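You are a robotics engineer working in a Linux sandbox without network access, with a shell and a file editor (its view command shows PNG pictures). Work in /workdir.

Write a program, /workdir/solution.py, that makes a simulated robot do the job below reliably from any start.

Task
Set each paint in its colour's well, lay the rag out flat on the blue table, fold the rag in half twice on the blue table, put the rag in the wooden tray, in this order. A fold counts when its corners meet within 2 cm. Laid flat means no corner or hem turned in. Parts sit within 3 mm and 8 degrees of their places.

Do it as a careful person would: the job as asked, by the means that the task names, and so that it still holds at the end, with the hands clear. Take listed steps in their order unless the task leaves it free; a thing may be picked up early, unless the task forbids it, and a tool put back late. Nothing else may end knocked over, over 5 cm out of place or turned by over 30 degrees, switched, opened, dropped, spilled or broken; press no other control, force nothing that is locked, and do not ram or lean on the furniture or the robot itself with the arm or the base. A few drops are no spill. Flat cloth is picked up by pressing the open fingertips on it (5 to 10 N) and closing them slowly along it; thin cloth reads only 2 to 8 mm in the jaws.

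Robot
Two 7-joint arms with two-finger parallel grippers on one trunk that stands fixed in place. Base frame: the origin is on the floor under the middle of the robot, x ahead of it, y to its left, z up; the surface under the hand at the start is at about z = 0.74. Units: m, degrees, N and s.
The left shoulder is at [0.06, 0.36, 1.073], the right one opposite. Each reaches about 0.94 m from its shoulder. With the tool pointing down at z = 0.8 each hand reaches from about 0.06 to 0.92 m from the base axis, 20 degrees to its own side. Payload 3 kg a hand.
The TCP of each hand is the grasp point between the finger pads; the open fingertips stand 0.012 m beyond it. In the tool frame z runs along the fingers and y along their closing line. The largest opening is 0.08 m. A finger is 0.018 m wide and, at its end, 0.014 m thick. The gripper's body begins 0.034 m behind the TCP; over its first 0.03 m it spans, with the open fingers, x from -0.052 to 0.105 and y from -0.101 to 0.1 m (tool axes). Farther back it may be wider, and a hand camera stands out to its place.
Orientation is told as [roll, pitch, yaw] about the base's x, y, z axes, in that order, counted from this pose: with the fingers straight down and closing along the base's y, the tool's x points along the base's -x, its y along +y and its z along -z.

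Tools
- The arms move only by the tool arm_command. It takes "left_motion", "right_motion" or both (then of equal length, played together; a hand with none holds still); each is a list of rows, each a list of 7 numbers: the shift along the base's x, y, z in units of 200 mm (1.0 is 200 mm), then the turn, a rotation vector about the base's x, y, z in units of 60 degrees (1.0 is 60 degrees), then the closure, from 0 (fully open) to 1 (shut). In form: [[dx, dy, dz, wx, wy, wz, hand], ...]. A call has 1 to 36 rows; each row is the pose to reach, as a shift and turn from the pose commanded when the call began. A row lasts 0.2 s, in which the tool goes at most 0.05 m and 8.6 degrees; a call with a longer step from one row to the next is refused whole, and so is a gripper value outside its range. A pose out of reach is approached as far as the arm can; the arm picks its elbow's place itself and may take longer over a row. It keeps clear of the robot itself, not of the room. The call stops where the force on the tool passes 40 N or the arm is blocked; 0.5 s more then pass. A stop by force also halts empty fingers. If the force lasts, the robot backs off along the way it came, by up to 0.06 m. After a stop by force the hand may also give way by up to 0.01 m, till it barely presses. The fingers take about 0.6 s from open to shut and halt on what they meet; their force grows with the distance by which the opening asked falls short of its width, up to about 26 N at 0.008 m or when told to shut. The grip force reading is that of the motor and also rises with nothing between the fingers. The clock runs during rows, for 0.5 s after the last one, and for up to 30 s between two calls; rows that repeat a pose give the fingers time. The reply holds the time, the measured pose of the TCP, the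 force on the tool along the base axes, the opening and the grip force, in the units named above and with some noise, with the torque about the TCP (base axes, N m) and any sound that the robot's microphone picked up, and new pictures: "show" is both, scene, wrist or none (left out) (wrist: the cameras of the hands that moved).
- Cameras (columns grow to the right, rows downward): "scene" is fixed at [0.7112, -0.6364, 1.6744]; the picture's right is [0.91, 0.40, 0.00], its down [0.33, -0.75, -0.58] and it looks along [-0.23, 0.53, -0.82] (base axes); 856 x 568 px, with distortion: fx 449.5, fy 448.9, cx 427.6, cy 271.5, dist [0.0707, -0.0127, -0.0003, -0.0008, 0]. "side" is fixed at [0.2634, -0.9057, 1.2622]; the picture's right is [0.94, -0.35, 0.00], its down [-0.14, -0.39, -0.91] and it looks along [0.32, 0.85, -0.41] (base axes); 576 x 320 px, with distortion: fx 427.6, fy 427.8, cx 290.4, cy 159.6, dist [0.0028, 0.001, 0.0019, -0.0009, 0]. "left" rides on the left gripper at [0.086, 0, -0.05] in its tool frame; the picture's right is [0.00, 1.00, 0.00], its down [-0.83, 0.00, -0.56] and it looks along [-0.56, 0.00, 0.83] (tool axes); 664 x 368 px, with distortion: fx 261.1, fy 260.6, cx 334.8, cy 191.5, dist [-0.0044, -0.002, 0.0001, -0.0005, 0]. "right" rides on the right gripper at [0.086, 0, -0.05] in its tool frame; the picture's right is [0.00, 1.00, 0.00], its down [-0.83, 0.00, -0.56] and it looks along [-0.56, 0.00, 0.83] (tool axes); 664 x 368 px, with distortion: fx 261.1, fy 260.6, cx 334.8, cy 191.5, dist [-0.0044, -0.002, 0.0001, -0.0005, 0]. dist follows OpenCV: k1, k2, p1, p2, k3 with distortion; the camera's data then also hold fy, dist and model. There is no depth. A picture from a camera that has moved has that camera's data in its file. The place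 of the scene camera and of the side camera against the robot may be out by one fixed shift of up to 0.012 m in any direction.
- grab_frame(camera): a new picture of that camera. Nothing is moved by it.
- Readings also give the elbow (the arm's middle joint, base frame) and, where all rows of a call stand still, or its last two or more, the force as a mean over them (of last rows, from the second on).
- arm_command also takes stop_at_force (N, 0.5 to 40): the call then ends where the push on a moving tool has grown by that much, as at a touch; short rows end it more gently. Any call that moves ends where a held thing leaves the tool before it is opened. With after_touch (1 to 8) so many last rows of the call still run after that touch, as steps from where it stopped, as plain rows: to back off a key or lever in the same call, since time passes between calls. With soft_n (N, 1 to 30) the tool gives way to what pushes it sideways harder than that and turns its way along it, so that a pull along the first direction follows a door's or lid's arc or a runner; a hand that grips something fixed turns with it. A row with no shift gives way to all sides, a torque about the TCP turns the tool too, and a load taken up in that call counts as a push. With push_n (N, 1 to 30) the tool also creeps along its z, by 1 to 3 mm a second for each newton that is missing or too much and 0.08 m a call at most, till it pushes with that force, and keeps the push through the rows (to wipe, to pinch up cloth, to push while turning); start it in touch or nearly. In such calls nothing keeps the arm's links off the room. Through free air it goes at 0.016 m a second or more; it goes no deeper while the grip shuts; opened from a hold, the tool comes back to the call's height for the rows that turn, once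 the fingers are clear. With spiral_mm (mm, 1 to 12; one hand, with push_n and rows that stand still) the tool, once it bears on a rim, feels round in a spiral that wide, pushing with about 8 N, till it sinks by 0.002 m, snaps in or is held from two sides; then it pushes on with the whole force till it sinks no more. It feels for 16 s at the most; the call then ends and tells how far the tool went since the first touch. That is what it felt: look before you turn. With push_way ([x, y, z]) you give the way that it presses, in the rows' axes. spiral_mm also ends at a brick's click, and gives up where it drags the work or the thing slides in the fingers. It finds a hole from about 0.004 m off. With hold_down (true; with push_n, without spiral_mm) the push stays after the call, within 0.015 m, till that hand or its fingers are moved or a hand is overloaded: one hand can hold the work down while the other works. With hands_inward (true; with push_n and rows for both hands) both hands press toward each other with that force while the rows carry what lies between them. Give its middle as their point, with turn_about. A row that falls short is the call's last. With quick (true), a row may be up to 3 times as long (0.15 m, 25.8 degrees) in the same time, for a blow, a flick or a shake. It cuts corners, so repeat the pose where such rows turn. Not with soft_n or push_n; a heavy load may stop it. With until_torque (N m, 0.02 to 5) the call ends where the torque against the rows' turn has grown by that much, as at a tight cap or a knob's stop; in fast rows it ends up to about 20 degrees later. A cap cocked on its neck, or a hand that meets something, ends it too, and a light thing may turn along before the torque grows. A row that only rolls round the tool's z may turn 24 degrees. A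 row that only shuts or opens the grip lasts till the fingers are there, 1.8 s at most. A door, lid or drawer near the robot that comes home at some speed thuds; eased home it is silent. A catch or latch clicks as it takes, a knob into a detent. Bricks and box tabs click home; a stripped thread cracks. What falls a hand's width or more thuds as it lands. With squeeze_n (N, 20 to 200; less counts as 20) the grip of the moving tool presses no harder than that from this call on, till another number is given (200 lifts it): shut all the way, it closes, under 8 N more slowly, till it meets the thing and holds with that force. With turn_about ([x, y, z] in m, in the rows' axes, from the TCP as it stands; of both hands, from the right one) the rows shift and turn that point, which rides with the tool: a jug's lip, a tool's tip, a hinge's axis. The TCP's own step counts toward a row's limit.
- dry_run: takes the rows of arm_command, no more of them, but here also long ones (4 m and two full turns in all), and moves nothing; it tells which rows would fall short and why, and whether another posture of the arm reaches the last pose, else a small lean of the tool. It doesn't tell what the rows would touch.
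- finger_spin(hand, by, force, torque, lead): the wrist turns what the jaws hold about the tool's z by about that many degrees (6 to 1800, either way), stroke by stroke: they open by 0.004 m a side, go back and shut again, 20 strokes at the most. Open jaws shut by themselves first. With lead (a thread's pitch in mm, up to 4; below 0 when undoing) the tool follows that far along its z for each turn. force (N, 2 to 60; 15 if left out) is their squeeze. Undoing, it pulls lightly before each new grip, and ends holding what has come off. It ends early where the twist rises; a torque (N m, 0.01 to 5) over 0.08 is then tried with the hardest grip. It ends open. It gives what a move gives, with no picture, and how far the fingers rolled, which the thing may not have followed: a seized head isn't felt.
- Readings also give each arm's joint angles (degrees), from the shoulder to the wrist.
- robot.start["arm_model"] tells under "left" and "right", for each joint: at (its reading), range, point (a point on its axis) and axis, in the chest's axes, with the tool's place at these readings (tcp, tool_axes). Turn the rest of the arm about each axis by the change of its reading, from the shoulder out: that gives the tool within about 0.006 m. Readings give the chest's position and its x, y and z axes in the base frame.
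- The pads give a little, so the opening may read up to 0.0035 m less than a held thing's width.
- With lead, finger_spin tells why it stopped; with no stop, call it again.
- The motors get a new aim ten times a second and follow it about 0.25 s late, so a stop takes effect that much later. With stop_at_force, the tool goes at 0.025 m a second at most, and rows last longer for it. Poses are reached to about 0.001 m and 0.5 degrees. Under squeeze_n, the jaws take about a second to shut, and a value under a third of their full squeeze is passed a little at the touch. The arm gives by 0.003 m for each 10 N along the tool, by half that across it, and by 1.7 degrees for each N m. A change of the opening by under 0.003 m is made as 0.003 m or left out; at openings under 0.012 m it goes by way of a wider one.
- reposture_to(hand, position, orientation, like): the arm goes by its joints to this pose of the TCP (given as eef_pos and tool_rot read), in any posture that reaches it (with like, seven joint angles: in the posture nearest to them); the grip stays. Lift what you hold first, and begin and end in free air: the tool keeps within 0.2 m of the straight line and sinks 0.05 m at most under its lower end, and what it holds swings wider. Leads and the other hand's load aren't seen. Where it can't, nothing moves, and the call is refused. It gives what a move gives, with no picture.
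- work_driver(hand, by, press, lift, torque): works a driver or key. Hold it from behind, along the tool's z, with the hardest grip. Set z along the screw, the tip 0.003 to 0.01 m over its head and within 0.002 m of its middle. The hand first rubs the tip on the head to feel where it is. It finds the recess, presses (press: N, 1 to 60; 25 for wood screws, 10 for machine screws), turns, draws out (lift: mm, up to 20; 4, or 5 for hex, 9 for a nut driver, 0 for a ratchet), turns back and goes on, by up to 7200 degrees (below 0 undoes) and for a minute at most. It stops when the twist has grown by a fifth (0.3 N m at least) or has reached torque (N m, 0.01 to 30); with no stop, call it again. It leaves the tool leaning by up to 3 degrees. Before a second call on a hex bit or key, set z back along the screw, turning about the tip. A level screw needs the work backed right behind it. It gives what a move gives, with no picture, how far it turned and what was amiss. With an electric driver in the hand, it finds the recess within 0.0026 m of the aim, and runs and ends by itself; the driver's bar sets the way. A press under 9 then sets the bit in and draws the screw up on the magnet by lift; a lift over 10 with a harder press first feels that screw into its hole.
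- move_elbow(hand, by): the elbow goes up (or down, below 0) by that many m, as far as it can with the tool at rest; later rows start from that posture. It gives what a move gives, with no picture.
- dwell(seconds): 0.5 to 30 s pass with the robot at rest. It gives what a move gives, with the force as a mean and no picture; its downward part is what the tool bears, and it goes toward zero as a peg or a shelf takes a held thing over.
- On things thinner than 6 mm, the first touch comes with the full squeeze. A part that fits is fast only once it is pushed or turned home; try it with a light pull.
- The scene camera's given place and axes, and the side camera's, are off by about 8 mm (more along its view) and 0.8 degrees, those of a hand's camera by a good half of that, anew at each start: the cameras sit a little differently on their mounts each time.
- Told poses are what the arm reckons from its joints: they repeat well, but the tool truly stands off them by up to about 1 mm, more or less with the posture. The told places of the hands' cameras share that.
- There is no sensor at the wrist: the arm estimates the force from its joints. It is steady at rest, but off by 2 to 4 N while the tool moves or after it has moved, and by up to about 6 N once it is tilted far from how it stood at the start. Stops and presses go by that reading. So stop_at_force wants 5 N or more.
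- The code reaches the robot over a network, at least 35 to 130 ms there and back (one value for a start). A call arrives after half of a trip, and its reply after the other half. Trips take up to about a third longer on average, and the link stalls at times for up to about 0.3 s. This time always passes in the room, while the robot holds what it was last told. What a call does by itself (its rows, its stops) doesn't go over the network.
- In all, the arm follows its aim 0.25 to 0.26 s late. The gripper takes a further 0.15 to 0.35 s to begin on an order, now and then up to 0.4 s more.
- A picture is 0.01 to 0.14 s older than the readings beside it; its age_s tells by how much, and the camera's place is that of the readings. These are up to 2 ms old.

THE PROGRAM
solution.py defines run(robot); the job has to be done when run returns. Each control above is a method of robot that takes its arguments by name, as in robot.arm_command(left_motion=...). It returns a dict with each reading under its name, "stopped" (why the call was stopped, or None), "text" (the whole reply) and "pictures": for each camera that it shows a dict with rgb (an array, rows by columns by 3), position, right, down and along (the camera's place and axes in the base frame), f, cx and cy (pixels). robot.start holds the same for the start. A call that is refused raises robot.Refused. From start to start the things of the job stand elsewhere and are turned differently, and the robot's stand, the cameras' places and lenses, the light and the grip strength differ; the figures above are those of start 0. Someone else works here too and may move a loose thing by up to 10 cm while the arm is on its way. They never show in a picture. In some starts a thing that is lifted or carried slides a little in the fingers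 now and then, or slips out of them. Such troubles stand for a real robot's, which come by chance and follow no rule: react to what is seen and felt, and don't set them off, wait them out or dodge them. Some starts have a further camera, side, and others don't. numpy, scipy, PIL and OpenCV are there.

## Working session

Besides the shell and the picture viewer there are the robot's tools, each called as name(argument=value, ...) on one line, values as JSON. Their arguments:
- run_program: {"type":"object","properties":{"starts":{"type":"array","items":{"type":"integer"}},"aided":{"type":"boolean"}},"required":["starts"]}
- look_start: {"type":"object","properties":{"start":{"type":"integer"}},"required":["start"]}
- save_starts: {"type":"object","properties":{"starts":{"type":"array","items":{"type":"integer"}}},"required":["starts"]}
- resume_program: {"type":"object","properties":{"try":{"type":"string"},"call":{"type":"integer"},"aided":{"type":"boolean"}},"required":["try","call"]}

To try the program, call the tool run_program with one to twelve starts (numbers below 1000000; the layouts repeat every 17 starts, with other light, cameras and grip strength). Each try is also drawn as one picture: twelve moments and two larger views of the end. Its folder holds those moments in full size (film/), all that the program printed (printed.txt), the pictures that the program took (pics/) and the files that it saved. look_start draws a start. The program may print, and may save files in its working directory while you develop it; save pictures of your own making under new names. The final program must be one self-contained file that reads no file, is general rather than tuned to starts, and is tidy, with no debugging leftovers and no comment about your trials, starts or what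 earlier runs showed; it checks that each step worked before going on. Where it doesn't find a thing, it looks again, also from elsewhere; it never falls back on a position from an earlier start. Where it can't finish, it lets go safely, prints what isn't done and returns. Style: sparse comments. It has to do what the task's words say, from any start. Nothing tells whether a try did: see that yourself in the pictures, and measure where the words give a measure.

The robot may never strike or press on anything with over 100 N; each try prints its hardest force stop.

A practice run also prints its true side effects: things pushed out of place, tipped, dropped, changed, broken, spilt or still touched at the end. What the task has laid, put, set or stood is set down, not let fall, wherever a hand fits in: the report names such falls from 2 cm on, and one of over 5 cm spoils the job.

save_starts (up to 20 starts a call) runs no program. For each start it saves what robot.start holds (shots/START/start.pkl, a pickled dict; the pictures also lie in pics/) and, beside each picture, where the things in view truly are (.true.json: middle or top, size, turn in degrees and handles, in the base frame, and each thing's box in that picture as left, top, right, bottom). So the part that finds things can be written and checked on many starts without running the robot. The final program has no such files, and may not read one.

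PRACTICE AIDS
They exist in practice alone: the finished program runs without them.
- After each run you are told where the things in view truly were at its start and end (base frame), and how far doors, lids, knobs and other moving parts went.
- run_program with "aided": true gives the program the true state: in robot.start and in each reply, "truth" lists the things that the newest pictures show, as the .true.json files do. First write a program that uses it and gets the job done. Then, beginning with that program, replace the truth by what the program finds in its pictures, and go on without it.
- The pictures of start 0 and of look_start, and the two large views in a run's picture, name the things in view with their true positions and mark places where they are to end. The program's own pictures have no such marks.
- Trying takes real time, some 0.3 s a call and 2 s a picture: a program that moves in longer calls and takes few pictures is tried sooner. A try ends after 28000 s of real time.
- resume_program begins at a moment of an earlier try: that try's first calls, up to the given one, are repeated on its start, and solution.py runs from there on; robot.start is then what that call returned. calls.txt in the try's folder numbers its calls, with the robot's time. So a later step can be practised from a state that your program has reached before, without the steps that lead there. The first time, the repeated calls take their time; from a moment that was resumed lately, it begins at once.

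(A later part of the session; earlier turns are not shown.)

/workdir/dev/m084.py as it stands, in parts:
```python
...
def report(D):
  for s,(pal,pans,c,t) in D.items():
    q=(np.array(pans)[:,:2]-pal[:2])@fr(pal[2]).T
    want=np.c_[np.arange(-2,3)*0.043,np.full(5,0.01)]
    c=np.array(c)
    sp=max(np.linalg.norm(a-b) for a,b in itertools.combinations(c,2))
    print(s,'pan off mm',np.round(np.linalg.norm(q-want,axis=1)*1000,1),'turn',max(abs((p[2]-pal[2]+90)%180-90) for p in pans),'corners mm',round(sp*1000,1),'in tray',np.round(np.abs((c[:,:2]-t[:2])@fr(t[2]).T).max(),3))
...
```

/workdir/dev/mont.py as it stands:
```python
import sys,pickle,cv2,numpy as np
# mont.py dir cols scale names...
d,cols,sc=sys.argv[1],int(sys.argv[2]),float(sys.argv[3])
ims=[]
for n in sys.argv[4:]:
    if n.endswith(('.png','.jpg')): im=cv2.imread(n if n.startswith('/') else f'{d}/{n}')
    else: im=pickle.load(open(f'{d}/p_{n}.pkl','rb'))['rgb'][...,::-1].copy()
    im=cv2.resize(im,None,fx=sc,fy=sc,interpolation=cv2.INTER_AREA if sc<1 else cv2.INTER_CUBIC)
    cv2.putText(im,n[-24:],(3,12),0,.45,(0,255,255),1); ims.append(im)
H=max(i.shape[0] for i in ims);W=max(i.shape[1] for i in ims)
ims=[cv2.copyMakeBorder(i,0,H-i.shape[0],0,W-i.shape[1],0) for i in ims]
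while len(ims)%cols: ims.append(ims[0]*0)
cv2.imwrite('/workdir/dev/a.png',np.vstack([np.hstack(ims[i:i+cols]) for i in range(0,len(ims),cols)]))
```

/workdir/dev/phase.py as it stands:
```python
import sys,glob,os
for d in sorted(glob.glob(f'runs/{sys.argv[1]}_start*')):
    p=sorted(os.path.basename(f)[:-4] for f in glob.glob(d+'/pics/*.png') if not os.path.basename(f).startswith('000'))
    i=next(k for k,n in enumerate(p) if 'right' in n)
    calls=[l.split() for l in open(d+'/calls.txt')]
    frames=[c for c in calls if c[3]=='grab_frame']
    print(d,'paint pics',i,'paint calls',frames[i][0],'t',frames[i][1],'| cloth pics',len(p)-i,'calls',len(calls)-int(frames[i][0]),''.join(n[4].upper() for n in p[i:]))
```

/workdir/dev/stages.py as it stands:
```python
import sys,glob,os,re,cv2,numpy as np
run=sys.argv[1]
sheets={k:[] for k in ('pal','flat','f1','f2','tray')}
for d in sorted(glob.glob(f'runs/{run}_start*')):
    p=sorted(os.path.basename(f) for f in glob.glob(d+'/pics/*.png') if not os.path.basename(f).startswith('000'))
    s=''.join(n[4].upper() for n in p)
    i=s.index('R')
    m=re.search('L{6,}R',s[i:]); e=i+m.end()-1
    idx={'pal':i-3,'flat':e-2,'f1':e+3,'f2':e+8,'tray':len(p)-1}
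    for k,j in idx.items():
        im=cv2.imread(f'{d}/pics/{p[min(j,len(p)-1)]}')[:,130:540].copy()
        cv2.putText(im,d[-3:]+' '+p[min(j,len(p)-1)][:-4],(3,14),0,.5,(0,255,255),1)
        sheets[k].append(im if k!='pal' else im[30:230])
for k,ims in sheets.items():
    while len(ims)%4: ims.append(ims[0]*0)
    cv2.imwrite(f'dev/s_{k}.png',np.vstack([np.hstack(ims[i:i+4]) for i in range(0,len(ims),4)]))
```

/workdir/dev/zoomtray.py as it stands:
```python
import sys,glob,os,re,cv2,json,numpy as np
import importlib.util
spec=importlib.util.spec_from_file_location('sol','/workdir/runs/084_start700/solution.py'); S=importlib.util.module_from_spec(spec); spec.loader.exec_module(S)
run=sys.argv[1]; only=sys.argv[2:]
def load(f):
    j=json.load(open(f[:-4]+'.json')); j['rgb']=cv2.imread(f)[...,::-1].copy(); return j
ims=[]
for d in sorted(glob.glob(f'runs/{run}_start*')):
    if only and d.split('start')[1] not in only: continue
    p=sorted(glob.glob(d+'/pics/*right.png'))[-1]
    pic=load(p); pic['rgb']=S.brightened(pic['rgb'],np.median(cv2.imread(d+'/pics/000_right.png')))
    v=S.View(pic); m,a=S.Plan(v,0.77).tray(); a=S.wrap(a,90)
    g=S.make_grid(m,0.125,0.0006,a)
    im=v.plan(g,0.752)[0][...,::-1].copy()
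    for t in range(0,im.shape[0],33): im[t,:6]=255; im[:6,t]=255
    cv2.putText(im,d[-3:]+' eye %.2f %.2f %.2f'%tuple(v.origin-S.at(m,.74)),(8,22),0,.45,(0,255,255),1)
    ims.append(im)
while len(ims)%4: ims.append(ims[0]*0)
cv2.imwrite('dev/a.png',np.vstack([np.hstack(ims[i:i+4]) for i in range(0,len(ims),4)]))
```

run_program(starts=[812,813,814,815,816,817,818,819,820,821,822,823])

```text
start 812: the program ran to its end; ended at 648 s after 323 calls; force stops 0; side effects: none; picture: runs/088_start812/film.png
truly, at the start (base frame, m): enamel palette middle [0.62, 0.31, 0.745], turned 88.0 degrees; paint pan middle [0.469, 0.421, 0.751], turned -76.0 degrees; paint pan middle [0.491, 0.33, 0.751], turned -71.0 degrees; paint pan middle [0.447, 0.511, 0.751], turned -81.0 degrees; paint pan middle [0.458, 0.466, 0.751], turned -71.0 degrees; paint pan middle [0.48, 0.375, 0.751], turned -81.0 degrees; rag middle [0.567, 0.094, 0.75], its own corners [[0.425, 0.194, 0.741], [0.429, 0.02, 0.744], [0.714, -0.027, 0.741], [0.704, 0.185, 0.741]], 59% lying open; blue table top [0.695, 0.09, 0.74], turned 90.0 degrees; cloth tray top [0.642, -0.185, 0.745], turned -96.0 degrees; wooden tray middle [0.642, -0.185, 0.755], turned -96.0 degrees; grey paint tray middle [0.469, 0.421, 0.745], turned -76.0 degrees
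truly, at the end (base frame, m): enamel palette middle [0.62, 0.315, 0.745], turned 87.0 degrees; paint pan middle [0.606, 0.229, 0.752], turned -93.0 degrees; paint pan middle [0.608, 0.272, 0.752], turned -92.0 degrees; paint pan middle [0.61, 0.315, 0.752], turned -93.0 degrees; paint pan middle [0.612, 0.358, 0.752], turned -92.0 degrees; paint pan middle [0.614, 0.401, 0.752], turned -93.0 degrees; rag middle [0.634, -0.181, 0.751], its own corners [[0.554, -0.256, 0.748], [0.558, -0.253, 0.75], [0.557, -0.249, 0.751], [0.556, -0.251, 0.746]], 25% lying open; blue table top [0.695, 0.09, 0.74], turned 90.0 degrees; cloth tray top [0.643, -0.181, 0.745], turned -96.0 degrees; grey paint tray middle [0.469, 0.421, 0.745], turned -76.0 degrees; wooden tray middle [0.643, -0.181, 0.755], turned -96.0 degrees
Done

start 813: the program ran to its end; ended at 579 s after 323 calls; force stops 0; side effects: none; picture: runs/088_start813/film.png
truly, at the start (base frame, m): enamel palette middle [0.63, 0.506, 0.745], turned 105.0 degrees; paint pan middle [0.443, 0.533, 0.751], turned -98.0 degrees; paint pan middle [0.429, 0.442, 0.751], turned -93.0 degrees; paint pan middle [0.456, 0.625, 0.751], turned -103.0 degrees; paint pan middle [0.45, 0.579, 0.751], turned -93.0 degrees; paint pan middle [0.436, 0.488, 0.751], turned -103.0 degrees; rag middle [0.567, 0.244, 0.752], its own corners [[0.426, 0.344, 0.741], [0.43, 0.169, 0.744], [0.705, 0.124, 0.741], [0.703, 0.335, 0.741]], 57% lying open; blue table top [0.695, 0.24, 0.74], turned 90.0 degrees; cloth tray top [0.544, 0.019, 0.745], turned -88.0 degrees; wooden tray middle [0.544, 0.019, 0.755], turned -88.0 degrees; grey paint tray middle [0.443, 0.533, 0.745], turned -98.0 degrees
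truly, at the end (base frame, m): enamel palette middle [0.63, 0.507, 0.745], turned 105.0 degrees; paint pan middle [0.642, 0.422, 0.752], turned -75.0 degrees; paint pan middle [0.631, 0.463, 0.752], turned -76.0 degrees; paint pan middle [0.62, 0.505, 0.752], turned -75.0 degrees; paint pan middle [0.61, 0.546, 0.752], turned -75.0 degrees; paint pan middle [0.598, 0.588, 0.752], turned -75.0 degrees; rag middle [0.539, 0.017, 0.755], its own corners [[0.48, -0.069, 0.749], [0.479, -0.066, 0.75], [0.477, -0.064, 0.752], [0.484, -0.066, 0.746]], 25% lying open; blue table top [0.695, 0.24, 0.74], turned 90.0 degrees; cloth tray top [0.546, 0.015, 0.745], turned -89.0 degrees; grey paint tray middle [0.445, 0.533, 0.745], turned -99.0 degrees
Done

start 814: the program ran to its end; ended at 613 s after 316 calls; force stops 0; side effects: none; picture: runs/088_start814/film.png
truly, at the start (base frame, m): enamel palette middle [0.669, 0.414, 0.745], turned 155.0 degrees; paint pan middle [0.461, 0.435, 0.751], turned -89.0 degrees; paint pan middle [0.462, 0.342, 0.751], turned -84.0 degrees; paint pan middle [0.459, 0.527, 0.751], turned -94.0 degrees; paint pan middle [0.46, 0.481, 0.751], turned -84.0 degrees; paint pan middle [0.461, 0.388, 0.751], turned -94.0 degrees; rag middle [0.617, 0.145, 0.752], its own corners [[0.476, 0.244, 0.741], [0.479, 0.07, 0.744], [0.754, 0.023, 0.741], [0.753, 0.237, 0.741]], 57% lying open; blue table top [0.745, 0.14, 0.74], turned 90.0 degrees; cloth tray top [0.635, -0.104, 0.745], turned -63.0 degrees; wooden tray middle [0.635, -0.104, 0.755], turned -63.0 degrees; grey paint tray middle [0.461, 0.435, 0.745], turned -89.0 degrees
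truly, at the end (base frame, m): enamel palette middle [0.667, 0.415, 0.745], turned 155.0 degrees; paint pan middle [0.74, 0.369, 0.752], turned -25.0 degrees; paint pan middle [0.701, 0.387, 0.752], turned -25.0 degrees; paint pan middle [0.662, 0.406, 0.752], turned -25.0 degrees; paint pan middle [0.623, 0.424, 0.752], turned -24.0 degrees; paint pan middle [0.585, 0.442, 0.752], turned -26.0 degrees; rag middle [0.621, -0.108, 0.754], its own corners [[0.603, -0.213, 0.749], [0.599, -0.206, 0.751], [0.597, -0.203, 0.752], [0.602, -0.21, 0.746]], 26% lying open; blue table top [0.745, 0.14, 0.74], turned 90.0 degrees; cloth tray top [0.63, -0.103, 0.745], turned -63.0 degrees; grey paint tray middle [0.461, 0.435, 0.745], turned -89.0 degrees; wooden tray middle [0.63, -0.103, 0.755], turned -63.0 degrees
Done

start 815: the program ran to its end; ended at 607 s after 315 calls; force stops 0; side effects: none; picture: runs/088_start815/film.png
truly, at the start (base frame, m): enamel palette middle [0.633, 0.579, 0.745], turned -103.0 degrees; paint pan middle [0.483, 0.574, 0.751], turned -86.0 degrees; paint pan middle [0.49, 0.481, 0.751], turned -81.0 degrees; paint pan middle [0.476, 0.666, 0.751], turned -91.0 degrees; paint pan middle [0.479, 0.62, 0.751], turned -81.0 degrees; paint pan middle [0.486, 0.527, 0.751], turned -91.0 degrees; rag middle [0.616, 0.246, 0.754], its own corners [[0.476, 0.337, 0.741], [0.481, 0.172, 0.746], [0.752, 0.115, 0.741], [0.751, 0.337, 0.741]], 57% lying open; blue table top [0.745, 0.24, 0.74], turned 90.0 degrees; cloth tray top [0.59, 0.034, 0.745], turned -67.0 degrees; grey paint tray middle [0.483, 0.574, 0.745], turned -86.0 degrees; wooden tray middle [0.59, 0.034, 0.755], turned -67.0 degrees
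truly, at the end (base frame, m): enamel palette middle [0.634, 0.58, 0.745], turned -103.0 degrees; paint pan middle [0.664, 0.662, 0.752], turned -103.0 degrees; paint pan middle [0.654, 0.62, 0.752], turned -103.0 degrees; paint pan middle [0.644, 0.578, 0.752], turned -103.0 degrees; paint pan middle [0.635, 0.536, 0.752], turned -103.0 degrees; paint pan middle [0.624, 0.494, 0.752], turned -103.0 degrees; rag middle [0.579, 0.032, 0.75], its own corners [[0.539, -0.071, 0.748], [0.541, -0.066, 0.75], [0.538, -0.065, 0.753], [0.537, -0.068, 0.746]], 26% lying open; blue table top [0.745, 0.24, 0.74], turned 90.0 degrees; cloth tray top [0.585, 0.039, 0.745], turned -68.0 degrees; grey paint tray middle [0.483, 0.574, 0.745], turned -86.0 degrees
Done

start 816: the program ran to its end; ended at 594 s after 315 calls; force stops 0; side effects: none; picture: runs/088_start816/film.png
truly, at the start (base frame, m): enamel palette middle [0.623, 0.586, 0.745], turned 150.0 degrees; paint pan middle [0.438, 0.526, 0.751], turned -86.0 degrees; paint pan middle [0.444, 0.433, 0.751], turned -81.0 degrees; paint pan middle [0.431, 0.619, 0.751], turned -91.0 degrees; paint pan middle [0.434, 0.572, 0.751], turned -81.0 degrees; paint pan middle [0.441, 0.48, 0.751], turned -91.0 degrees; rag middle [0.567, 0.194, 0.751], its own corners [[0.426, 0.294, 0.741], [0.43, 0.12, 0.744], [0.711, 0.072, 0.741], [0.704, 0.285, 0.741]], 58% lying open; blue table top [0.695, 0.19, 0.74], turned 90.0 degrees; cloth tray top [0.554, -0.078, 0.745], turned -62.0 degrees; wooden tray middle [0.554, -0.078, 0.755], turned -62.0 degrees; grey paint tray middle [0.438, 0.526, 0.745], turned -86.0 degrees
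truly, at the end (base frame, m): enamel palette middle [0.623, 0.586, 0.745], turned 150.0 degrees; paint pan middle [0.692, 0.534, 0.752], turned -30.0 degrees; paint pan middle [0.655, 0.556, 0.752], turned -30.0 degrees; paint pan middle [0.617, 0.577, 0.752], turned -31.0 degrees; paint pan middle [0.58, 0.599, 0.752], turned -30.0 degrees; paint pan middle [0.544, 0.62, 0.752], turned -30.0 degrees; rag middle [0.553, -0.08, 0.753], its own corners [[0.533, -0.187, 0.748], [0.533, -0.18, 0.751], [0.529, -0.18, 0.751], [0.534, -0.18, 0.746]], 26% lying open; blue table top [0.695, 0.19, 0.74], turned 90.0 degrees; cloth tray top [0.556, -0.077, 0.745], turned -62.0 degrees; grey paint tray middle [0.438, 0.526, 0.745], turned -86.0 degrees; wooden tray middle [0.556, -0.077, 0.755], turned -62.0 degrees
Done

start 817: the program ran to its end; ended at 609 s after 325 calls; force stops 0; side effects: none; picture: runs/088_start817/film.png
truly, at the start (base frame, m): enamel palette middle [0.578, 0.441, 0.745], turned -78.0 degrees; paint pan middle [0.404, 0.49, 0.751], turned -69.0 degrees; paint pan middle [0.437, 0.404, 0.751], turned -64.0 degrees; paint pan middle [0.371, 0.577, 0.751], turned -74.0 degrees; paint pan middle [0.388, 0.534, 0.751], turned -64.0 degrees; paint pan middle [0.421, 0.447, 0.751], turned -74.0 degrees; rag middle [0.517, 0.194, 0.751], its own corners [[0.376, 0.294, 0.741], [0.38, 0.12, 0.744], [0.659, 0.071, 0.741], [0.654, 0.284, 0.741]], 57% lying open; blue table top [0.645, 0.19, 0.74], turned 90.0 degrees; cloth tray top [0.501, -0.035, 0.745], turned -96.0 degrees; grey paint tray middle [0.404, 0.49, 0.745], turned -69.0 degrees; wooden tray middle [0.501, -0.035, 0.755], turned -96.0 degrees
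truly, at the end (base frame, m): enamel palette middle [0.578, 0.44, 0.745], turned -78.0 degrees; paint pan middle [0.571, 0.526, 0.752], turned -78.0 degrees; paint pan middle [0.579, 0.484, 0.752], turned -79.0 degrees; paint pan middle [0.588, 0.442, 0.752], turned -78.0 degrees; paint pan middle [0.597, 0.4, 0.752], turned -79.0 degrees; paint pan middle [0.606, 0.358, 0.752], turned -78.0 degrees; rag middle [0.489, -0.023, 0.755], its own corners [[0.409, -0.095, 0.746], [0.409, -0.096, 0.748], [0.41, -0.094, 0.751], [0.41, -0.077, 0.746]], 26% lying open; blue table top [0.645, 0.19, 0.74], turned 90.0 degrees; cloth tray top [0.499, -0.034, 0.745], turned -96.0 degrees; grey paint tray middle [0.404, 0.49, 0.745], turned -69.0 degrees
Done

start 818: the program ran to its end; ended at 578 s after 316 calls; force stops 0; side effects: none; picture: runs/088_start818/film.png
truly, at the start (base frame, m): enamel palette middle [0.778, 0.439, 0.745], turned 165.0 degrees; paint pan middle [0.573, 0.366, 0.751], turned -85.0 degrees; paint pan middle [0.582, 0.273, 0.751], turned -80.0 degrees; paint pan middle [0.564, 0.458, 0.751], turned -90.0 degrees; paint pan middle [0.569, 0.412, 0.751], turned -80.0 degrees; paint pan middle [0.577, 0.32, 0.751], turned -90.0 degrees; rag middle [0.717, 0.095, 0.752], its own corners [[0.575, 0.195, 0.741], [0.58, 0.019, 0.744], [0.859, -0.027, 0.741], [0.854, 0.186, 0.741]], 57% lying open; blue table top [0.845, 0.09, 0.74], turned 90.0 degrees; cloth tray top [0.777, -0.135, 0.745], turned -116.0 degrees; grey paint tray middle [0.573, 0.366, 0.745], turned -85.0 degrees; wooden tray middle [0.777, -0.135, 0.755], turned -116.0 degrees
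truly, at the end (base frame, m): enamel palette middle [0.778, 0.439, 0.745], turned 166.0 degrees; paint pan middle [0.858, 0.408, 0.752], turned -15.0 degrees; paint pan middle [0.817, 0.418, 0.752], turned -15.0 degrees; paint pan middle [0.775, 0.429, 0.752], turned -14.0 degrees; paint pan middle [0.734, 0.44, 0.752], turned -15.0 degrees; paint pan middle [0.692, 0.45, 0.752], turned -15.0 degrees; rag middle [0.773, -0.124, 0.749], its own corners [[0.666, -0.164, 0.748], [0.67, -0.164, 0.75], [0.676, -0.155, 0.752], [0.674, -0.161, 0.746]], 28% lying open; blue table top [0.845, 0.09, 0.74], turned 90.0 degrees; cloth tray top [0.778, -0.131, 0.745], turned -115.0 degrees; grey paint tray middle [0.573, 0.366, 0.745], turned -85.0 degrees
Done

start 819: the program ran to its end; ended at 701 s after 391 calls; force stops 0; side effects: none; picture: runs/088_start819/film.png
truly, at the start (base frame, m): enamel palette middle [0.725, 0.496, 0.745], turned 147.0 degrees; paint pan middle [0.518, 0.484, 0.751], turned -90.0 degrees; paint pan middle [0.518, 0.391, 0.751], turned -85.0 degrees; paint pan middle [0.518, 0.577, 0.751], turned -95.0 degrees; paint pan middle [0.518, 0.531, 0.751], turned -85.0 degrees; paint pan middle [0.518, 0.438, 0.751], turned -95.0 degrees; rag middle [0.667, 0.194, 0.75], its own corners [[0.525, 0.294, 0.741], [0.529, 0.12, 0.744], [0.814, 0.073, 0.741], [0.804, 0.286, 0.741]], 59% lying open; blue table top [0.795, 0.19, 0.74], turned 90.0 degrees; cloth tray top [0.716, -0.063, 0.745], turned -87.0 degrees; grey paint tray middle [0.518, 0.484, 0.745], turned -90.0 degrees; wooden tray middle [0.716, -0.063, 0.755], turned -87.0 degrees
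truly, at the end (base frame, m): enamel palette middle [0.707, 0.427, 0.745], turned 148.0 degrees; paint pan middle [0.775, 0.374, 0.752], turned -31.0 degrees; paint pan middle [0.739, 0.396, 0.752], turned -32.0 degrees; paint pan middle [0.702, 0.418, 0.752], turned -32.0 degrees; paint pan middle [0.665, 0.441, 0.752], turned -32.0 degrees; paint pan middle [0.629, 0.464, 0.752], turned -31.0 degrees; rag middle [0.713, -0.065, 0.753], its own corners [[0.651, -0.15, 0.748], [0.649, -0.146, 0.75], [0.646, -0.143, 0.751], [0.649, -0.144, 0.746]], 26% lying open; blue table top [0.795, 0.19, 0.74], turned 90.0 degrees; cloth tray top [0.718, -0.059, 0.745], turned -87.0 degrees; grey paint tray middle [0.518, 0.484, 0.745], turned -90.0 degrees
Done

start 820: the program ran to its end; ended at 567 s after 315 calls; force stops 0; side effects: none; picture: runs/088_start820/film.png
truly, at the start (base frame, m): enamel palette middle [0.721, 0.623, 0.745], turned 96.0 degrees; paint pan middle [0.531, 0.595, 0.751], turned -88.0 degrees; paint pan middle [0.535, 0.502, 0.751], turned -83.0 degrees; paint pan middle [0.527, 0.688, 0.751], turned -93.0 degrees; paint pan middle [0.529, 0.641, 0.751], turned -83.0 degrees; paint pan middle [0.533, 0.549, 0.751], turned -93.0 degrees; rag middle [0.667, 0.294, 0.75], its own corners [[0.525, 0.394, 0.741], [0.529, 0.22, 0.744], [0.814, 0.173, 0.741], [0.804, 0.386, 0.741]], 59% lying open; blue table top [0.795, 0.29, 0.74], turned 90.0 degrees; cloth tray top [0.633, 0.043, 0.745], turned -120.0 degrees; wooden tray middle [0.633, 0.043, 0.755], turned -120.0 degrees; grey paint tray middle [0.531, 0.595, 0.745], turned -88.0 degrees
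truly, at the end (base frame, m): enamel palette middle [0.721, 0.623, 0.745], turned 96.0 degrees; paint pan middle [0.72, 0.537, 0.752], turned -84.0 degrees; paint pan middle [0.716, 0.58, 0.752], turned -84.0 degrees; paint pan middle [0.711, 0.623, 0.752], turned -84.0 degrees; paint pan middle [0.707, 0.665, 0.752], turned -84.0 degrees; paint pan middle [0.702, 0.708, 0.752], turned -84.0 degrees; rag middle [0.627, 0.038, 0.75], its own corners [[0.521, 0.005, 0.751], [0.524, 0.013, 0.752], [0.523, 0.017, 0.754], [0.523, 0.01, 0.746]], 27% lying open; blue table top [0.795, 0.29, 0.74], turned 90.0 degrees; cloth tray top [0.635, 0.041, 0.745], turned -120.0 degrees; grey paint tray middle [0.531, 0.595, 0.745], turned -88.0 degrees
Done

start 821: the program ran to its end; ended at 614 s after 315 calls; force stops 0; side effects: none; picture: runs/088_start821/film.png
truly, at the start (base frame, m): enamel palette middle [0.686, 0.438, 0.745], turned 100.0 degrees; paint pan middle [0.531, 0.524, 0.751], turned -98.0 degrees; paint pan middle [0.519, 0.432, 0.751], turned -93.0 degrees; paint pan middle [0.544, 0.616, 0.751], turned -103.0 degrees; paint pan middle [0.537, 0.57, 0.751], turned -93.0 degrees; paint pan middle [0.525, 0.478, 0.751], turned -103.0 degrees; rag middle [0.667, 0.194, 0.75], its own corners [[0.526, 0.294, 0.741], [0.529, 0.12, 0.744], [0.814, 0.073, 0.741], [0.804, 0.285, 0.741]], 59% lying open; blue table top [0.795, 0.19, 0.74], turned 90.0 degrees; cloth tray top [0.665, -0.063, 0.745], turned -94.0 degrees; grey paint tray middle [0.531, 0.524, 0.745], turned -98.0 degrees; wooden tray middle [0.665, -0.063, 0.755], turned -94.0 degrees
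truly, at the end (base frame, m): enamel palette middle [0.686, 0.439, 0.745], turned 101.0 degrees; paint pan middle [0.692, 0.352, 0.752], turned -79.0 degrees; paint pan middle [0.685, 0.394, 0.752], turned -79.0 degrees; paint pan middle [0.676, 0.437, 0.752], turned -79.0 degrees; paint pan middle [0.668, 0.478, 0.752], turned -79.0 degrees; paint pan middle [0.66, 0.521, 0.752], turned -79.0 degrees; rag middle [0.654, -0.073, 0.751], its own corners [[0.575, -0.151, 0.748], [0.58, -0.145, 0.75], [0.579, -0.143, 0.751], [0.575, -0.145, 0.746]], 26% lying open; blue table top [0.795, 0.19, 0.74], turned 90.0 degrees; cloth tray top [0.663, -0.065, 0.745], turned -94.0 degrees; grey paint tray middle [0.531, 0.524, 0.745], turned -98.0 degrees
Done

start 822: the program ran to its end; ended at 599 s after 335 calls; force stops 0; side effects: none; picture: runs/088_start822/film.png
truly, at the start (base frame, m): enamel palette middle [0.499, 0.372, 0.745], turned 59.0 degrees; paint pan middle [0.314, 0.455, 0.751], turned -86.0 degrees; paint pan middle [0.321, 0.362, 0.751], turned -81.0 degrees; paint pan middle [0.307, 0.547, 0.751], turned -91.0 degrees; paint pan middle [0.31, 0.501, 0.751], turned -81.0 degrees; paint pan middle [0.317, 0.408, 0.751], turned -91.0 degrees; rag middle [0.467, 0.144, 0.75], its own corners [[0.326, 0.244, 0.741], [0.329, 0.07, 0.744], [0.614, 0.023, 0.741], [0.604, 0.235, 0.741]], 59% lying open; blue table top [0.595, 0.14, 0.74], turned 90.0 degrees; cloth tray top [0.512, -0.154, 0.745], turned -74.0 degrees; wooden tray middle [0.512, -0.154, 0.755], turned -74.0 degrees; grey paint tray middle [0.314, 0.455, 0.745], turned -86.0 degrees
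truly, at the end (base frame, m): enamel palette middle [0.5, 0.372, 0.745], turned 59.0 degrees; paint pan middle [0.447, 0.304, 0.752], turned -121.0 degrees; paint pan middle [0.47, 0.34, 0.752], turned -121.0 degrees; paint pan middle [0.491, 0.377, 0.752], turned -121.0 degrees; paint pan middle [0.513, 0.414, 0.752], turned -121.0 degrees; paint pan middle [0.535, 0.451, 0.752], turned -121.0 degrees; rag middle [0.505, -0.163, 0.75], its own corners [[0.448, -0.259, 0.749], [0.452, -0.251, 0.752], [0.45, -0.249, 0.753], [0.443, -0.259, 0.746]], 28% lying open; blue table top [0.595, 0.14, 0.74], turned 90.0 degrees; cloth tray top [0.509, -0.153, 0.745], turned -74.0 degrees; grey paint tray middle [0.314, 0.455, 0.745], turned -86.0 degrees; wooden tray middle [0.509, -0.153, 0.755], turned -74.0 degrees
Done

start 823: the program ran to its end; ended at 554 s after 314 calls; force stops 0; side effects: none; picture: runs/088_start823/film.png
truly, at the start (base frame, m): enamel palette middle [0.63, 0.363, 0.745], turned -29.0 degrees; paint pan middle [0.429, 0.368, 0.751], turned -81.0 degrees; paint pan middle [0.444, 0.276, 0.751], turned -76.0 degrees; paint pan middle [0.414, 0.459, 0.751], turned -86.0 degrees; paint pan middle [0.421, 0.414, 0.751], turned -76.0 degrees; paint pan middle [0.437, 0.322, 0.751], turned -86.0 degrees; rag middle [0.567, 0.094, 0.751], its own corners [[0.426, 0.194, 0.741], [0.43, 0.02, 0.744], [0.714, -0.027, 0.741], [0.704, 0.186, 0.741]], 58% lying open; blue table top [0.695, 0.09, 0.74], turned 90.0 degrees; cloth tray top [0.587, -0.157, 0.745], turned -114.0 degrees; wooden tray middle [0.587, -0.157, 0.755], turned -114.0 degrees; grey paint tray middle [0.429, 0.368, 0.745], turned -81.0 degrees
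truly, at the end (base frame, m): enamel palette middle [0.629, 0.363, 0.745], turned -29.0 degrees; paint pan middle [0.559, 0.414, 0.752], turned -30.0 degrees; paint pan middle [0.597, 0.393, 0.752], turned -29.0 degrees; paint pan middle [0.634, 0.371, 0.752], turned -29.0 degrees; paint pan middle [0.671, 0.35, 0.752], turned -29.0 degrees; paint pan middle [0.709, 0.329, 0.752], turned -29.0 degrees; rag middle [0.57, -0.166, 0.75], its own corners [[0.467, -0.209, 0.748], [0.472, -0.21, 0.75], [0.474, -0.206, 0.752], [0.471, -0.204, 0.746]], 26% lying open; blue table top [0.695, 0.09, 0.74], turned 90.0 degrees; cloth tray top [0.587, -0.16, 0.745], turned -115.0 degrees; grey paint tray middle [0.429, 0.368, 0.745], turned -81.0 degrees; wooden tray middle [0.587, -0.16, 0.755], turned -115.0 degrees
Done
```

```bash
cd /workdir && cp solution.py final_088.py && cp -r src src_088 && cat > dev/m088.py <<'E'
from m084 import report
D={
812:((0.62,0.315,87),[(0.606,0.229,-93),(0.608,0.272,-92),(0.61,0.315,-93),(0.612,0.358,-92),(0.614,0.401,-93)],[[0.554,-0.256,0.748],[0.558,-0.253,0.75],[0.557,-0.249,0.751],[0.556,-0.251,0.746]],(0.643,-0.181,-96)),
813:((0.63,0.507,105),[(0.642,0.422,-75),(0.631,0.463,-76),(0.62,0.505,-75),(0.61,0.546,-75),(0.598,0.588,-75)],[[0.48,-0.069,0.749],[0.479,-0.066,0.75],[0.477,-0.064,0.752],[0.484,-0.066,0.746]],(0.546,0.015,-89)),
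814:((0.667,0.415,155),[(0.74,0.369,-25),(0.701,0.387,-25),(0.662,0.406,-25),(0.623,0.424,-24),(0.585,0.442,-26)],[[0.603,-0.213,0.749],[0.599,-0.206,0.751],[0.597,-0.203,0.752],[0.602,-0.21,0.746]],(0.63,-0.103,-63)),
815:((0.634,0.58,-103),[(0.664,0.662,-103),(0.654,0.62,-103),(0.644,0.578,-103),(0.635,0.536,-103),(0.624,0.494,-103)],[[0.539,-0.071,0.748],[0.541,-0.066,0.75],[0.538,-0.065,0.753],[0.537,-0.068,0.746]],(0.585,0.039,-68)),
816:((0.623,0.586,150),[(0.692,0.534,-30),(0.655,0.556,-30),(0.617,0.577,-31),(0.58,0.599,-30),(0.544,0.62,-30)],[[0.533,-0.187,0.748],[0.533,-0.18,0.751],[0.529,-0.18,0.751],[0.534,-0.18,0.746]],(0.556,-0.077,-62)),
817:((0.578,0.44,-78),[(0.571,0.526,-78),(0.579,0.484,-79),(0.588,0.442,-78),(0.597,0.4,-79),(0.606,0.358,-78)],[[0.409,-0.095,0.746],[0.409,-0.096,0.748],[0.41,-0.094,0.751],[0.41,-0.077,0.746]],(0.499,-0.034,-96)),
818:((0.778,0.439,166),[(0.858,0.408,-15),(0.817,0.418,-15),(0.775,0.429,-14),(0.734,0.44,-15),(0.692,0.45,-15)],[[0.666,-0.164,0.748],[0.67,-0.164,0.75],[0.676,-0.155,0.752],[0.674,-0.161,0.746]],(0.778,-0.131,-115)),
819:((0.707,0.427,148),[(0.775,0.374,-31),(0.739,0.396,-32),(0.702,0.418,-32),(0.665,0.441,-32),(0.629,0.464,-31)],[[0.651,-0.15,0.748],[0.649,-0.146,0.75],[0.646,-0.143,0.751],[0.649,-0.144,0.746]],(0.718,-0.059,-87)),
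820:((0.721,0.623,96),[(0.72,0.537,-84),(0.716,0.58,-84),(0.711,0.623,-84),(0.707,0.665,-84),(0.702,0.708,-84)],[[0.521,0.005,0.751],[0.524,0.013,0.752],[0.523,0.017,0.754],[0.523,0.01,0.746]],(0.635,0.041,-120)),
821:((0.686,0.439,101),[(0.692,0.352,-79),(0.685,0.394,-79),(0.676,0.437,-79),(0.668,0.478,-79),(0.66,0.521,-79)],[[0.575,-0.151,0.748],[0.58,-0.145,0.75],[0.579,-0.143,0.751],[0.575,-0.145,0.746]],(0.663,-0.065,-94)),
822:((0.5,0.372,59),[(0.447,0.304,-121),(0.47,0.34,-121),(0.491,0.377,-121),(0.513,0.414,-121),(0.535,0.451,-121)],[[0.448,-0.259,0.749],[0.452,-0.251,0.752],[0.45,-0.249,0.753],[0.443,-0.259,0.746]],(0.509,-0.153,-74)),
823:((0.629,0.363,-29),[(0.559,0.414,-30),(0.597,0.393,-29),(0.634,0.371,-29),(0.671,0.35,-29),(0.709,0.329,-29)],[[0.467,-0.209,0.748],[0.472,-0.21,0.75],[0.474,-0.206,0.752],[0.471,-0.204,0.746]],(0.587,-0.16,-115)),
}
report(D)
E
(cd dev; python m088.py); python dev/phase.py 088; python dev/stages.py 088 && python dev/zoomf2.py 088 && cp dev/a.png dev/a_f2.png && python dev/zoomtray.py 088 && cp dev/a.png dev/a_t.png
```

```text
812 pan off mm [0.8 0.6 0.5 0.5 0.7] turn 1 corners mm 8.2 in tray 0.084
813 pan off mm [0.9 0.5 0.7 0.8 0.5] turn 1 corners mm 9.4 in tray 0.083
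814 pan off mm [0.9 1.1 0.8 0.8 0.3] turn 1 corners mm 12.0 in tray 0.086
815 pan off mm [1.  0.7 0.4 0.9 0.4] turn 0 corners mm 7.9 in tray 0.085
816 pan off mm [0.6 0.3 1.1 0.8 0.6] turn 1 corners mm 8.6 in tray 0.086
817 pan off mm [1.1 0.2 0.2 0.3 0.3] turn 1 corners mm 19.1 in tray 0.084
818 pan off mm [1.1 0.9 0.7 0.3 0.2] turn 1 corners mm 14.0 in tray 0.088
819 pan off mm [1.1 0.9 0.6 0.4 0.2] turn 1 corners mm 9.1 in tray 0.087
820 pan off mm [0.6 0.9 1.  0.5 0.5] turn 0 corners mm 12.5 in tray 0.088
821 pan off mm [0.9 1.1 0.2 1.3 0.6] turn 0 corners mm 9.4 in tray 0.092
822 pan off mm [0.6 0.8 0.5 0.6 0.7] turn 0 corners mm 14.1 in tray 0.093
823 pan off mm [0.7 0.9 0.8 1.  1.1] turn 1 corners mm 8.6 in tray 0.095
runs/088_start812 paint pics 28 paint calls 109 t 220.9 | cloth pics 30 calls 214 RRRLLRRLLLLLLLLRLRLLLLRLLRLRRR
runs/088_start813 paint pics 28 paint calls 104 t 154.2 | cloth pics 34 calls 219 RRRRRRRLLRRLLLLLLLLRLRLLLLRLLRLRRR
runs/088_start814 paint pics 28 paint calls 106 t 194.2 | cloth pics 29 calls 210 RRLLRRLLLLLLLLRLRLLLLRLLRLRRR
runs/088_start815 paint pics 28 paint calls 103 t 172.8 | cloth pics 31 calls 212 RRRLLRRLLLLLLLLLRLRLLLLRLLRLRRR
runs/088_start816 paint pics 28 paint calls 103 t 172.2 | cloth pics 29 calls 212 RRLLRRLLLLLLLLRLRLLLLRLLRLRRR
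runs/088_start817 paint pics 28 paint calls 103 t 168.2 | cloth pics 30 calls 222 RRRLLRRLLLLLLLLRLRLLLLRLLRLRRR
runs/088_start818 paint pics 28 paint calls 104 t 157.9 | cloth pics 30 calls 212 RRRLLRRLLLLLLLLRLRLLLLRLLRLRRR
runs/088_start819 paint pics 46 paint calls 180 t 270.0 | cloth pics 30 calls 211 RRRLLRRLLLLLLLLRLRLLLLRLLRLRRR
runs/088_start820 paint pics 29 paint calls 103 t 144.8 | cloth pics 31 calls 212 RRRLLRRLLLLLLLLLRLRLLLLRLLRLRRR
runs/088_start821 paint pics 28 paint calls 102 t 173.1 | cloth pics 31 calls 213 RRRLLRRLLLLLLLLLRLRLLLLRLLRLRRR
runs/088_start822 paint pics 28 paint calls 103 t 156.6 | cloth pics 32 calls 232 RRRLLRRLLLLLLLLLRLRLLLLRLRRRRRRR
runs/088_start823 paint pics 28 paint calls 102 t 139.5 | cloth pics 29 calls 212 RRLLRRLLLLLLLLRLRLLLLRLLRLRRR
```

View /workdir/dev/a_f2.png

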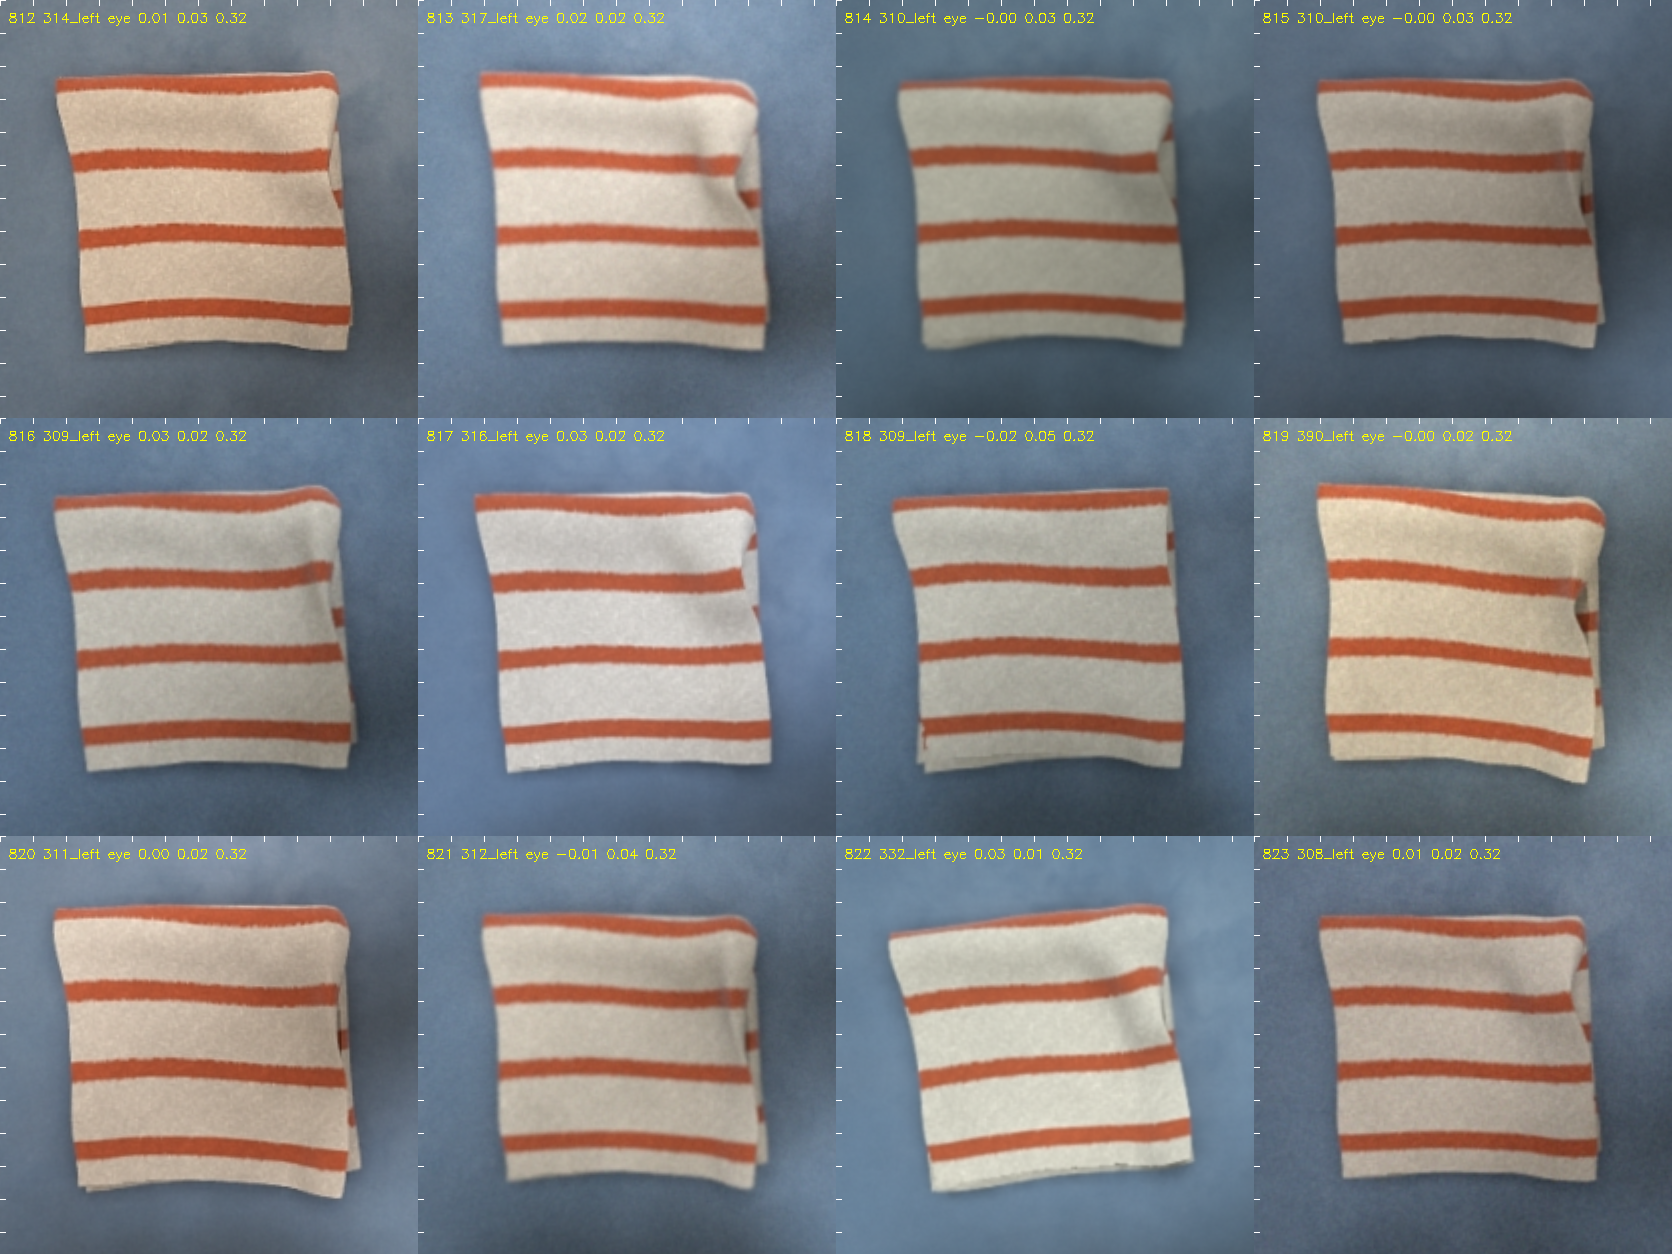

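View /workdir/dev/a_t.png

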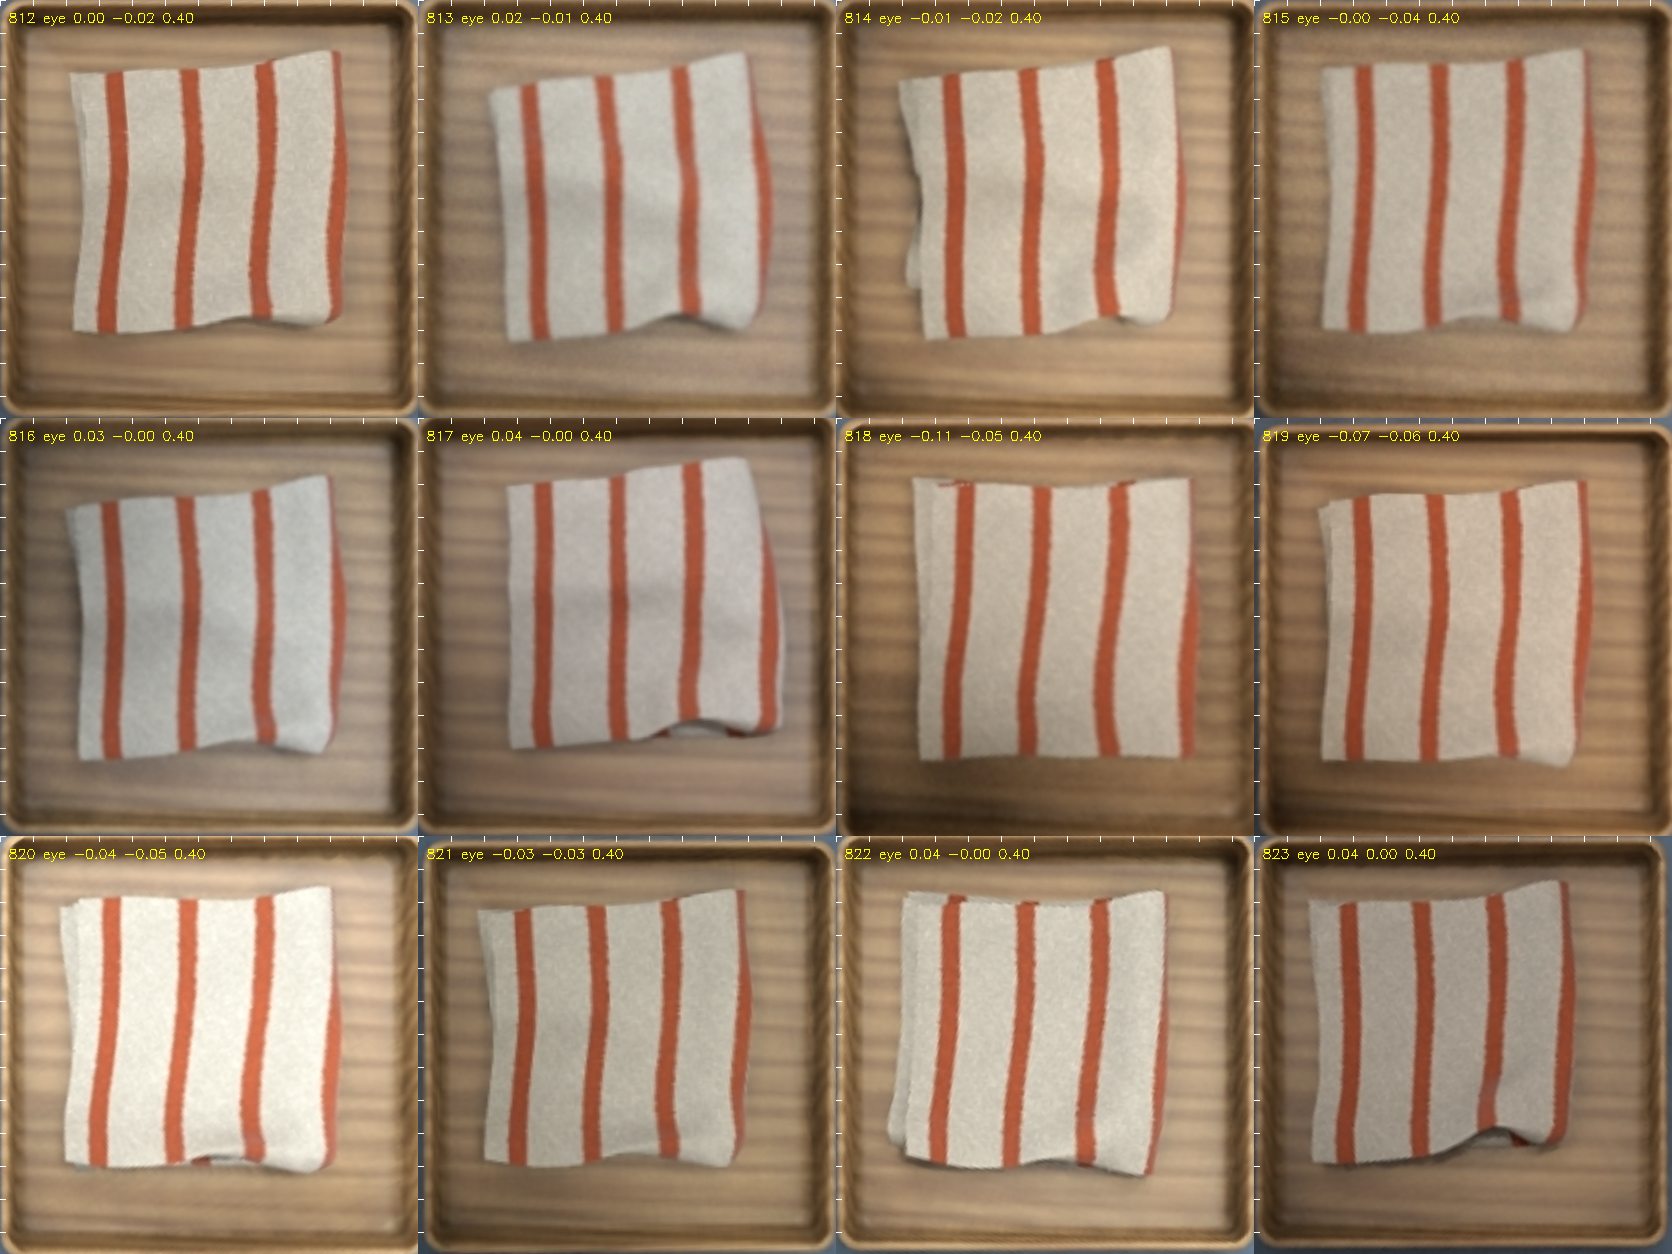

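```bash
cd /workdir && n=$(ls runs/088_start819/pics/*.png | sed 's/.*\///' | grep -v ^000 | head -46 | tail -42 | tr '\n' ' ') && python dev/mont.py runs/088_start819/pics 6 0.45 $n; sed -n 14,200p runs/088_start819/calls.txt | awk '{printf "%s:%s:%s ", $1,$2,substr($4,1,3)}'
```

```text
14:26.9:arm 15:27.0:gra 16:29.1:arm 17:29.2:gra 18:30.3:arm 19:32.0:arm 20:33.0:arm 21:34.6:arm 22:35.6:arm 23:37.0:arm 24:38.4:arm 25:39.4:arm 26:43.6:arm 27:43.7:gra 28:49.4:arm 29:49.5:gra 30:51.8:arm 31:52.0:gra 32:54.0:arm 33:54.1:gra 34:57.9:arm 35:59.5:arm 36:60.8:arm 37:62.6:arm 38:63.9:arm 39:65.5:arm 40:67.5:arm 41:68.9:arm 42:69.8:arm 43:74.2:arm 44:74.3:gra 45:76.4:arm 46:76.5:gra 47:78.4:arm 48:78.5:gra 49:79.6:arm 50:81.3:arm 51:82.7:arm 52:84.5:arm 53:85.5:arm 54:87.7:arm 55:88.9:arm 56:89.9:arm 57:93.5:arm 58:93.6:gra 59:96.3:arm 60:96.5:gra 61:98.4:arm 62:98.5:gra 63:102.2:arm 64:103.8:arm 65:105.1:arm 66:106.7:arm 67:108.0:arm 68:109.7:arm 69:111.2:arm 70:112.6:arm 71:113.6:arm 72:118.6:arm 73:118.7:gra 74:121.6:arm 75:121.7:gra 76:123.7:arm 77:123.8:gra 78:124.9:arm 79:126.5:arm 80:127.9:arm 81:129.7:arm 82:130.7:arm 83:132.2:arm 84:133.6:arm 85:134.4:arm 86:137.8:arm 87:137.9:gra 88:141.2:arm 89:141.3:gra 90:143.3:arm 91:143.5:gra 92:144.6:arm 93:146.2:arm 94:147.4:arm 95:149.2:arm 96:150.2:arm 97:151.8:arm 98:151.9:gra 99:153.8:arm 100:155.2:arm 101:156.2:arm 102:159.8:arm 103:159.9:gra 104:162.0:arm 105:162.1:gra 106:164.2:arm 107:164.3:gra 108:165.4:arm 109:167.0:arm 110:168.4:arm 111:170.0:arm 112:171.1:arm 113:174.7:arm 114:174.8:gra 115:176.7:arm 116:178.2:arm 117:179.0:arm 118:182.6:arm 119:182.7:gra 120:184.8:arm 121:184.9:gra 122:186.9:arm 123:187.0:gra 124:188.1:arm 125:189.7:arm 126:191.0:arm 127:192.4:arm 128:193.4:arm 129:195.8:arm 130:195.9:gra 131:197.7:arm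 132:199.3:arm 133:201.1:arm 134:201.9:arm 135:205.6:arm 136:205.7:gra 137:208.1:arm 138:208.2:gra 139:210.3:arm 140:210.4:gra 141:211.6:arm 142:213.2:arm 143:214.6:arm 144:216.4:arm 145:217.5:arm 146:220.1:arm 147:221.5:arm 148:222.5:arm 149:226.1:arm 150:226.2:gra 151:229.8:arm 152:229.9:gra 153:232.0:arm 154:232.1:gra 155:236.1:arm 156:236.2:gra 157:238.6:arm 158:238.7:gra 159:240.7:arm 160:240.8:gra 161:241.8:arm 162:243.5:arm 163:244.7:arm 164:246.3:arm 165:247.3:arm 166:250.7:arm 167:250.8:gra 168:252.7:arm 169:254.3:arm 170:256.1:arm 171:256.9:arm 172:260.6:arm 173:260.7:gra 174:262.4:arm 175:262.5:gra 176:264.3:arm 177:264.4:gra 178:267.2:arm 179:269.9:arm 180:270.0:gra 181:271.7:arm 182:271.8:gra 183:274.4:arm 184:274.5:gra 185:277.4:arm 186:280.2:arm 187:280.3:gra 188:282.5:arm 189:282.6:gra 190:285.7:arm 191:288.5:arm 192:288.6:gra 193:291.1:arm 194:293.1:arm 195:294.9:arm 196:298.3:arm 197:299.5:arm 198:300.5:arm 199:302.6:arm 200:302.6:gra 
```

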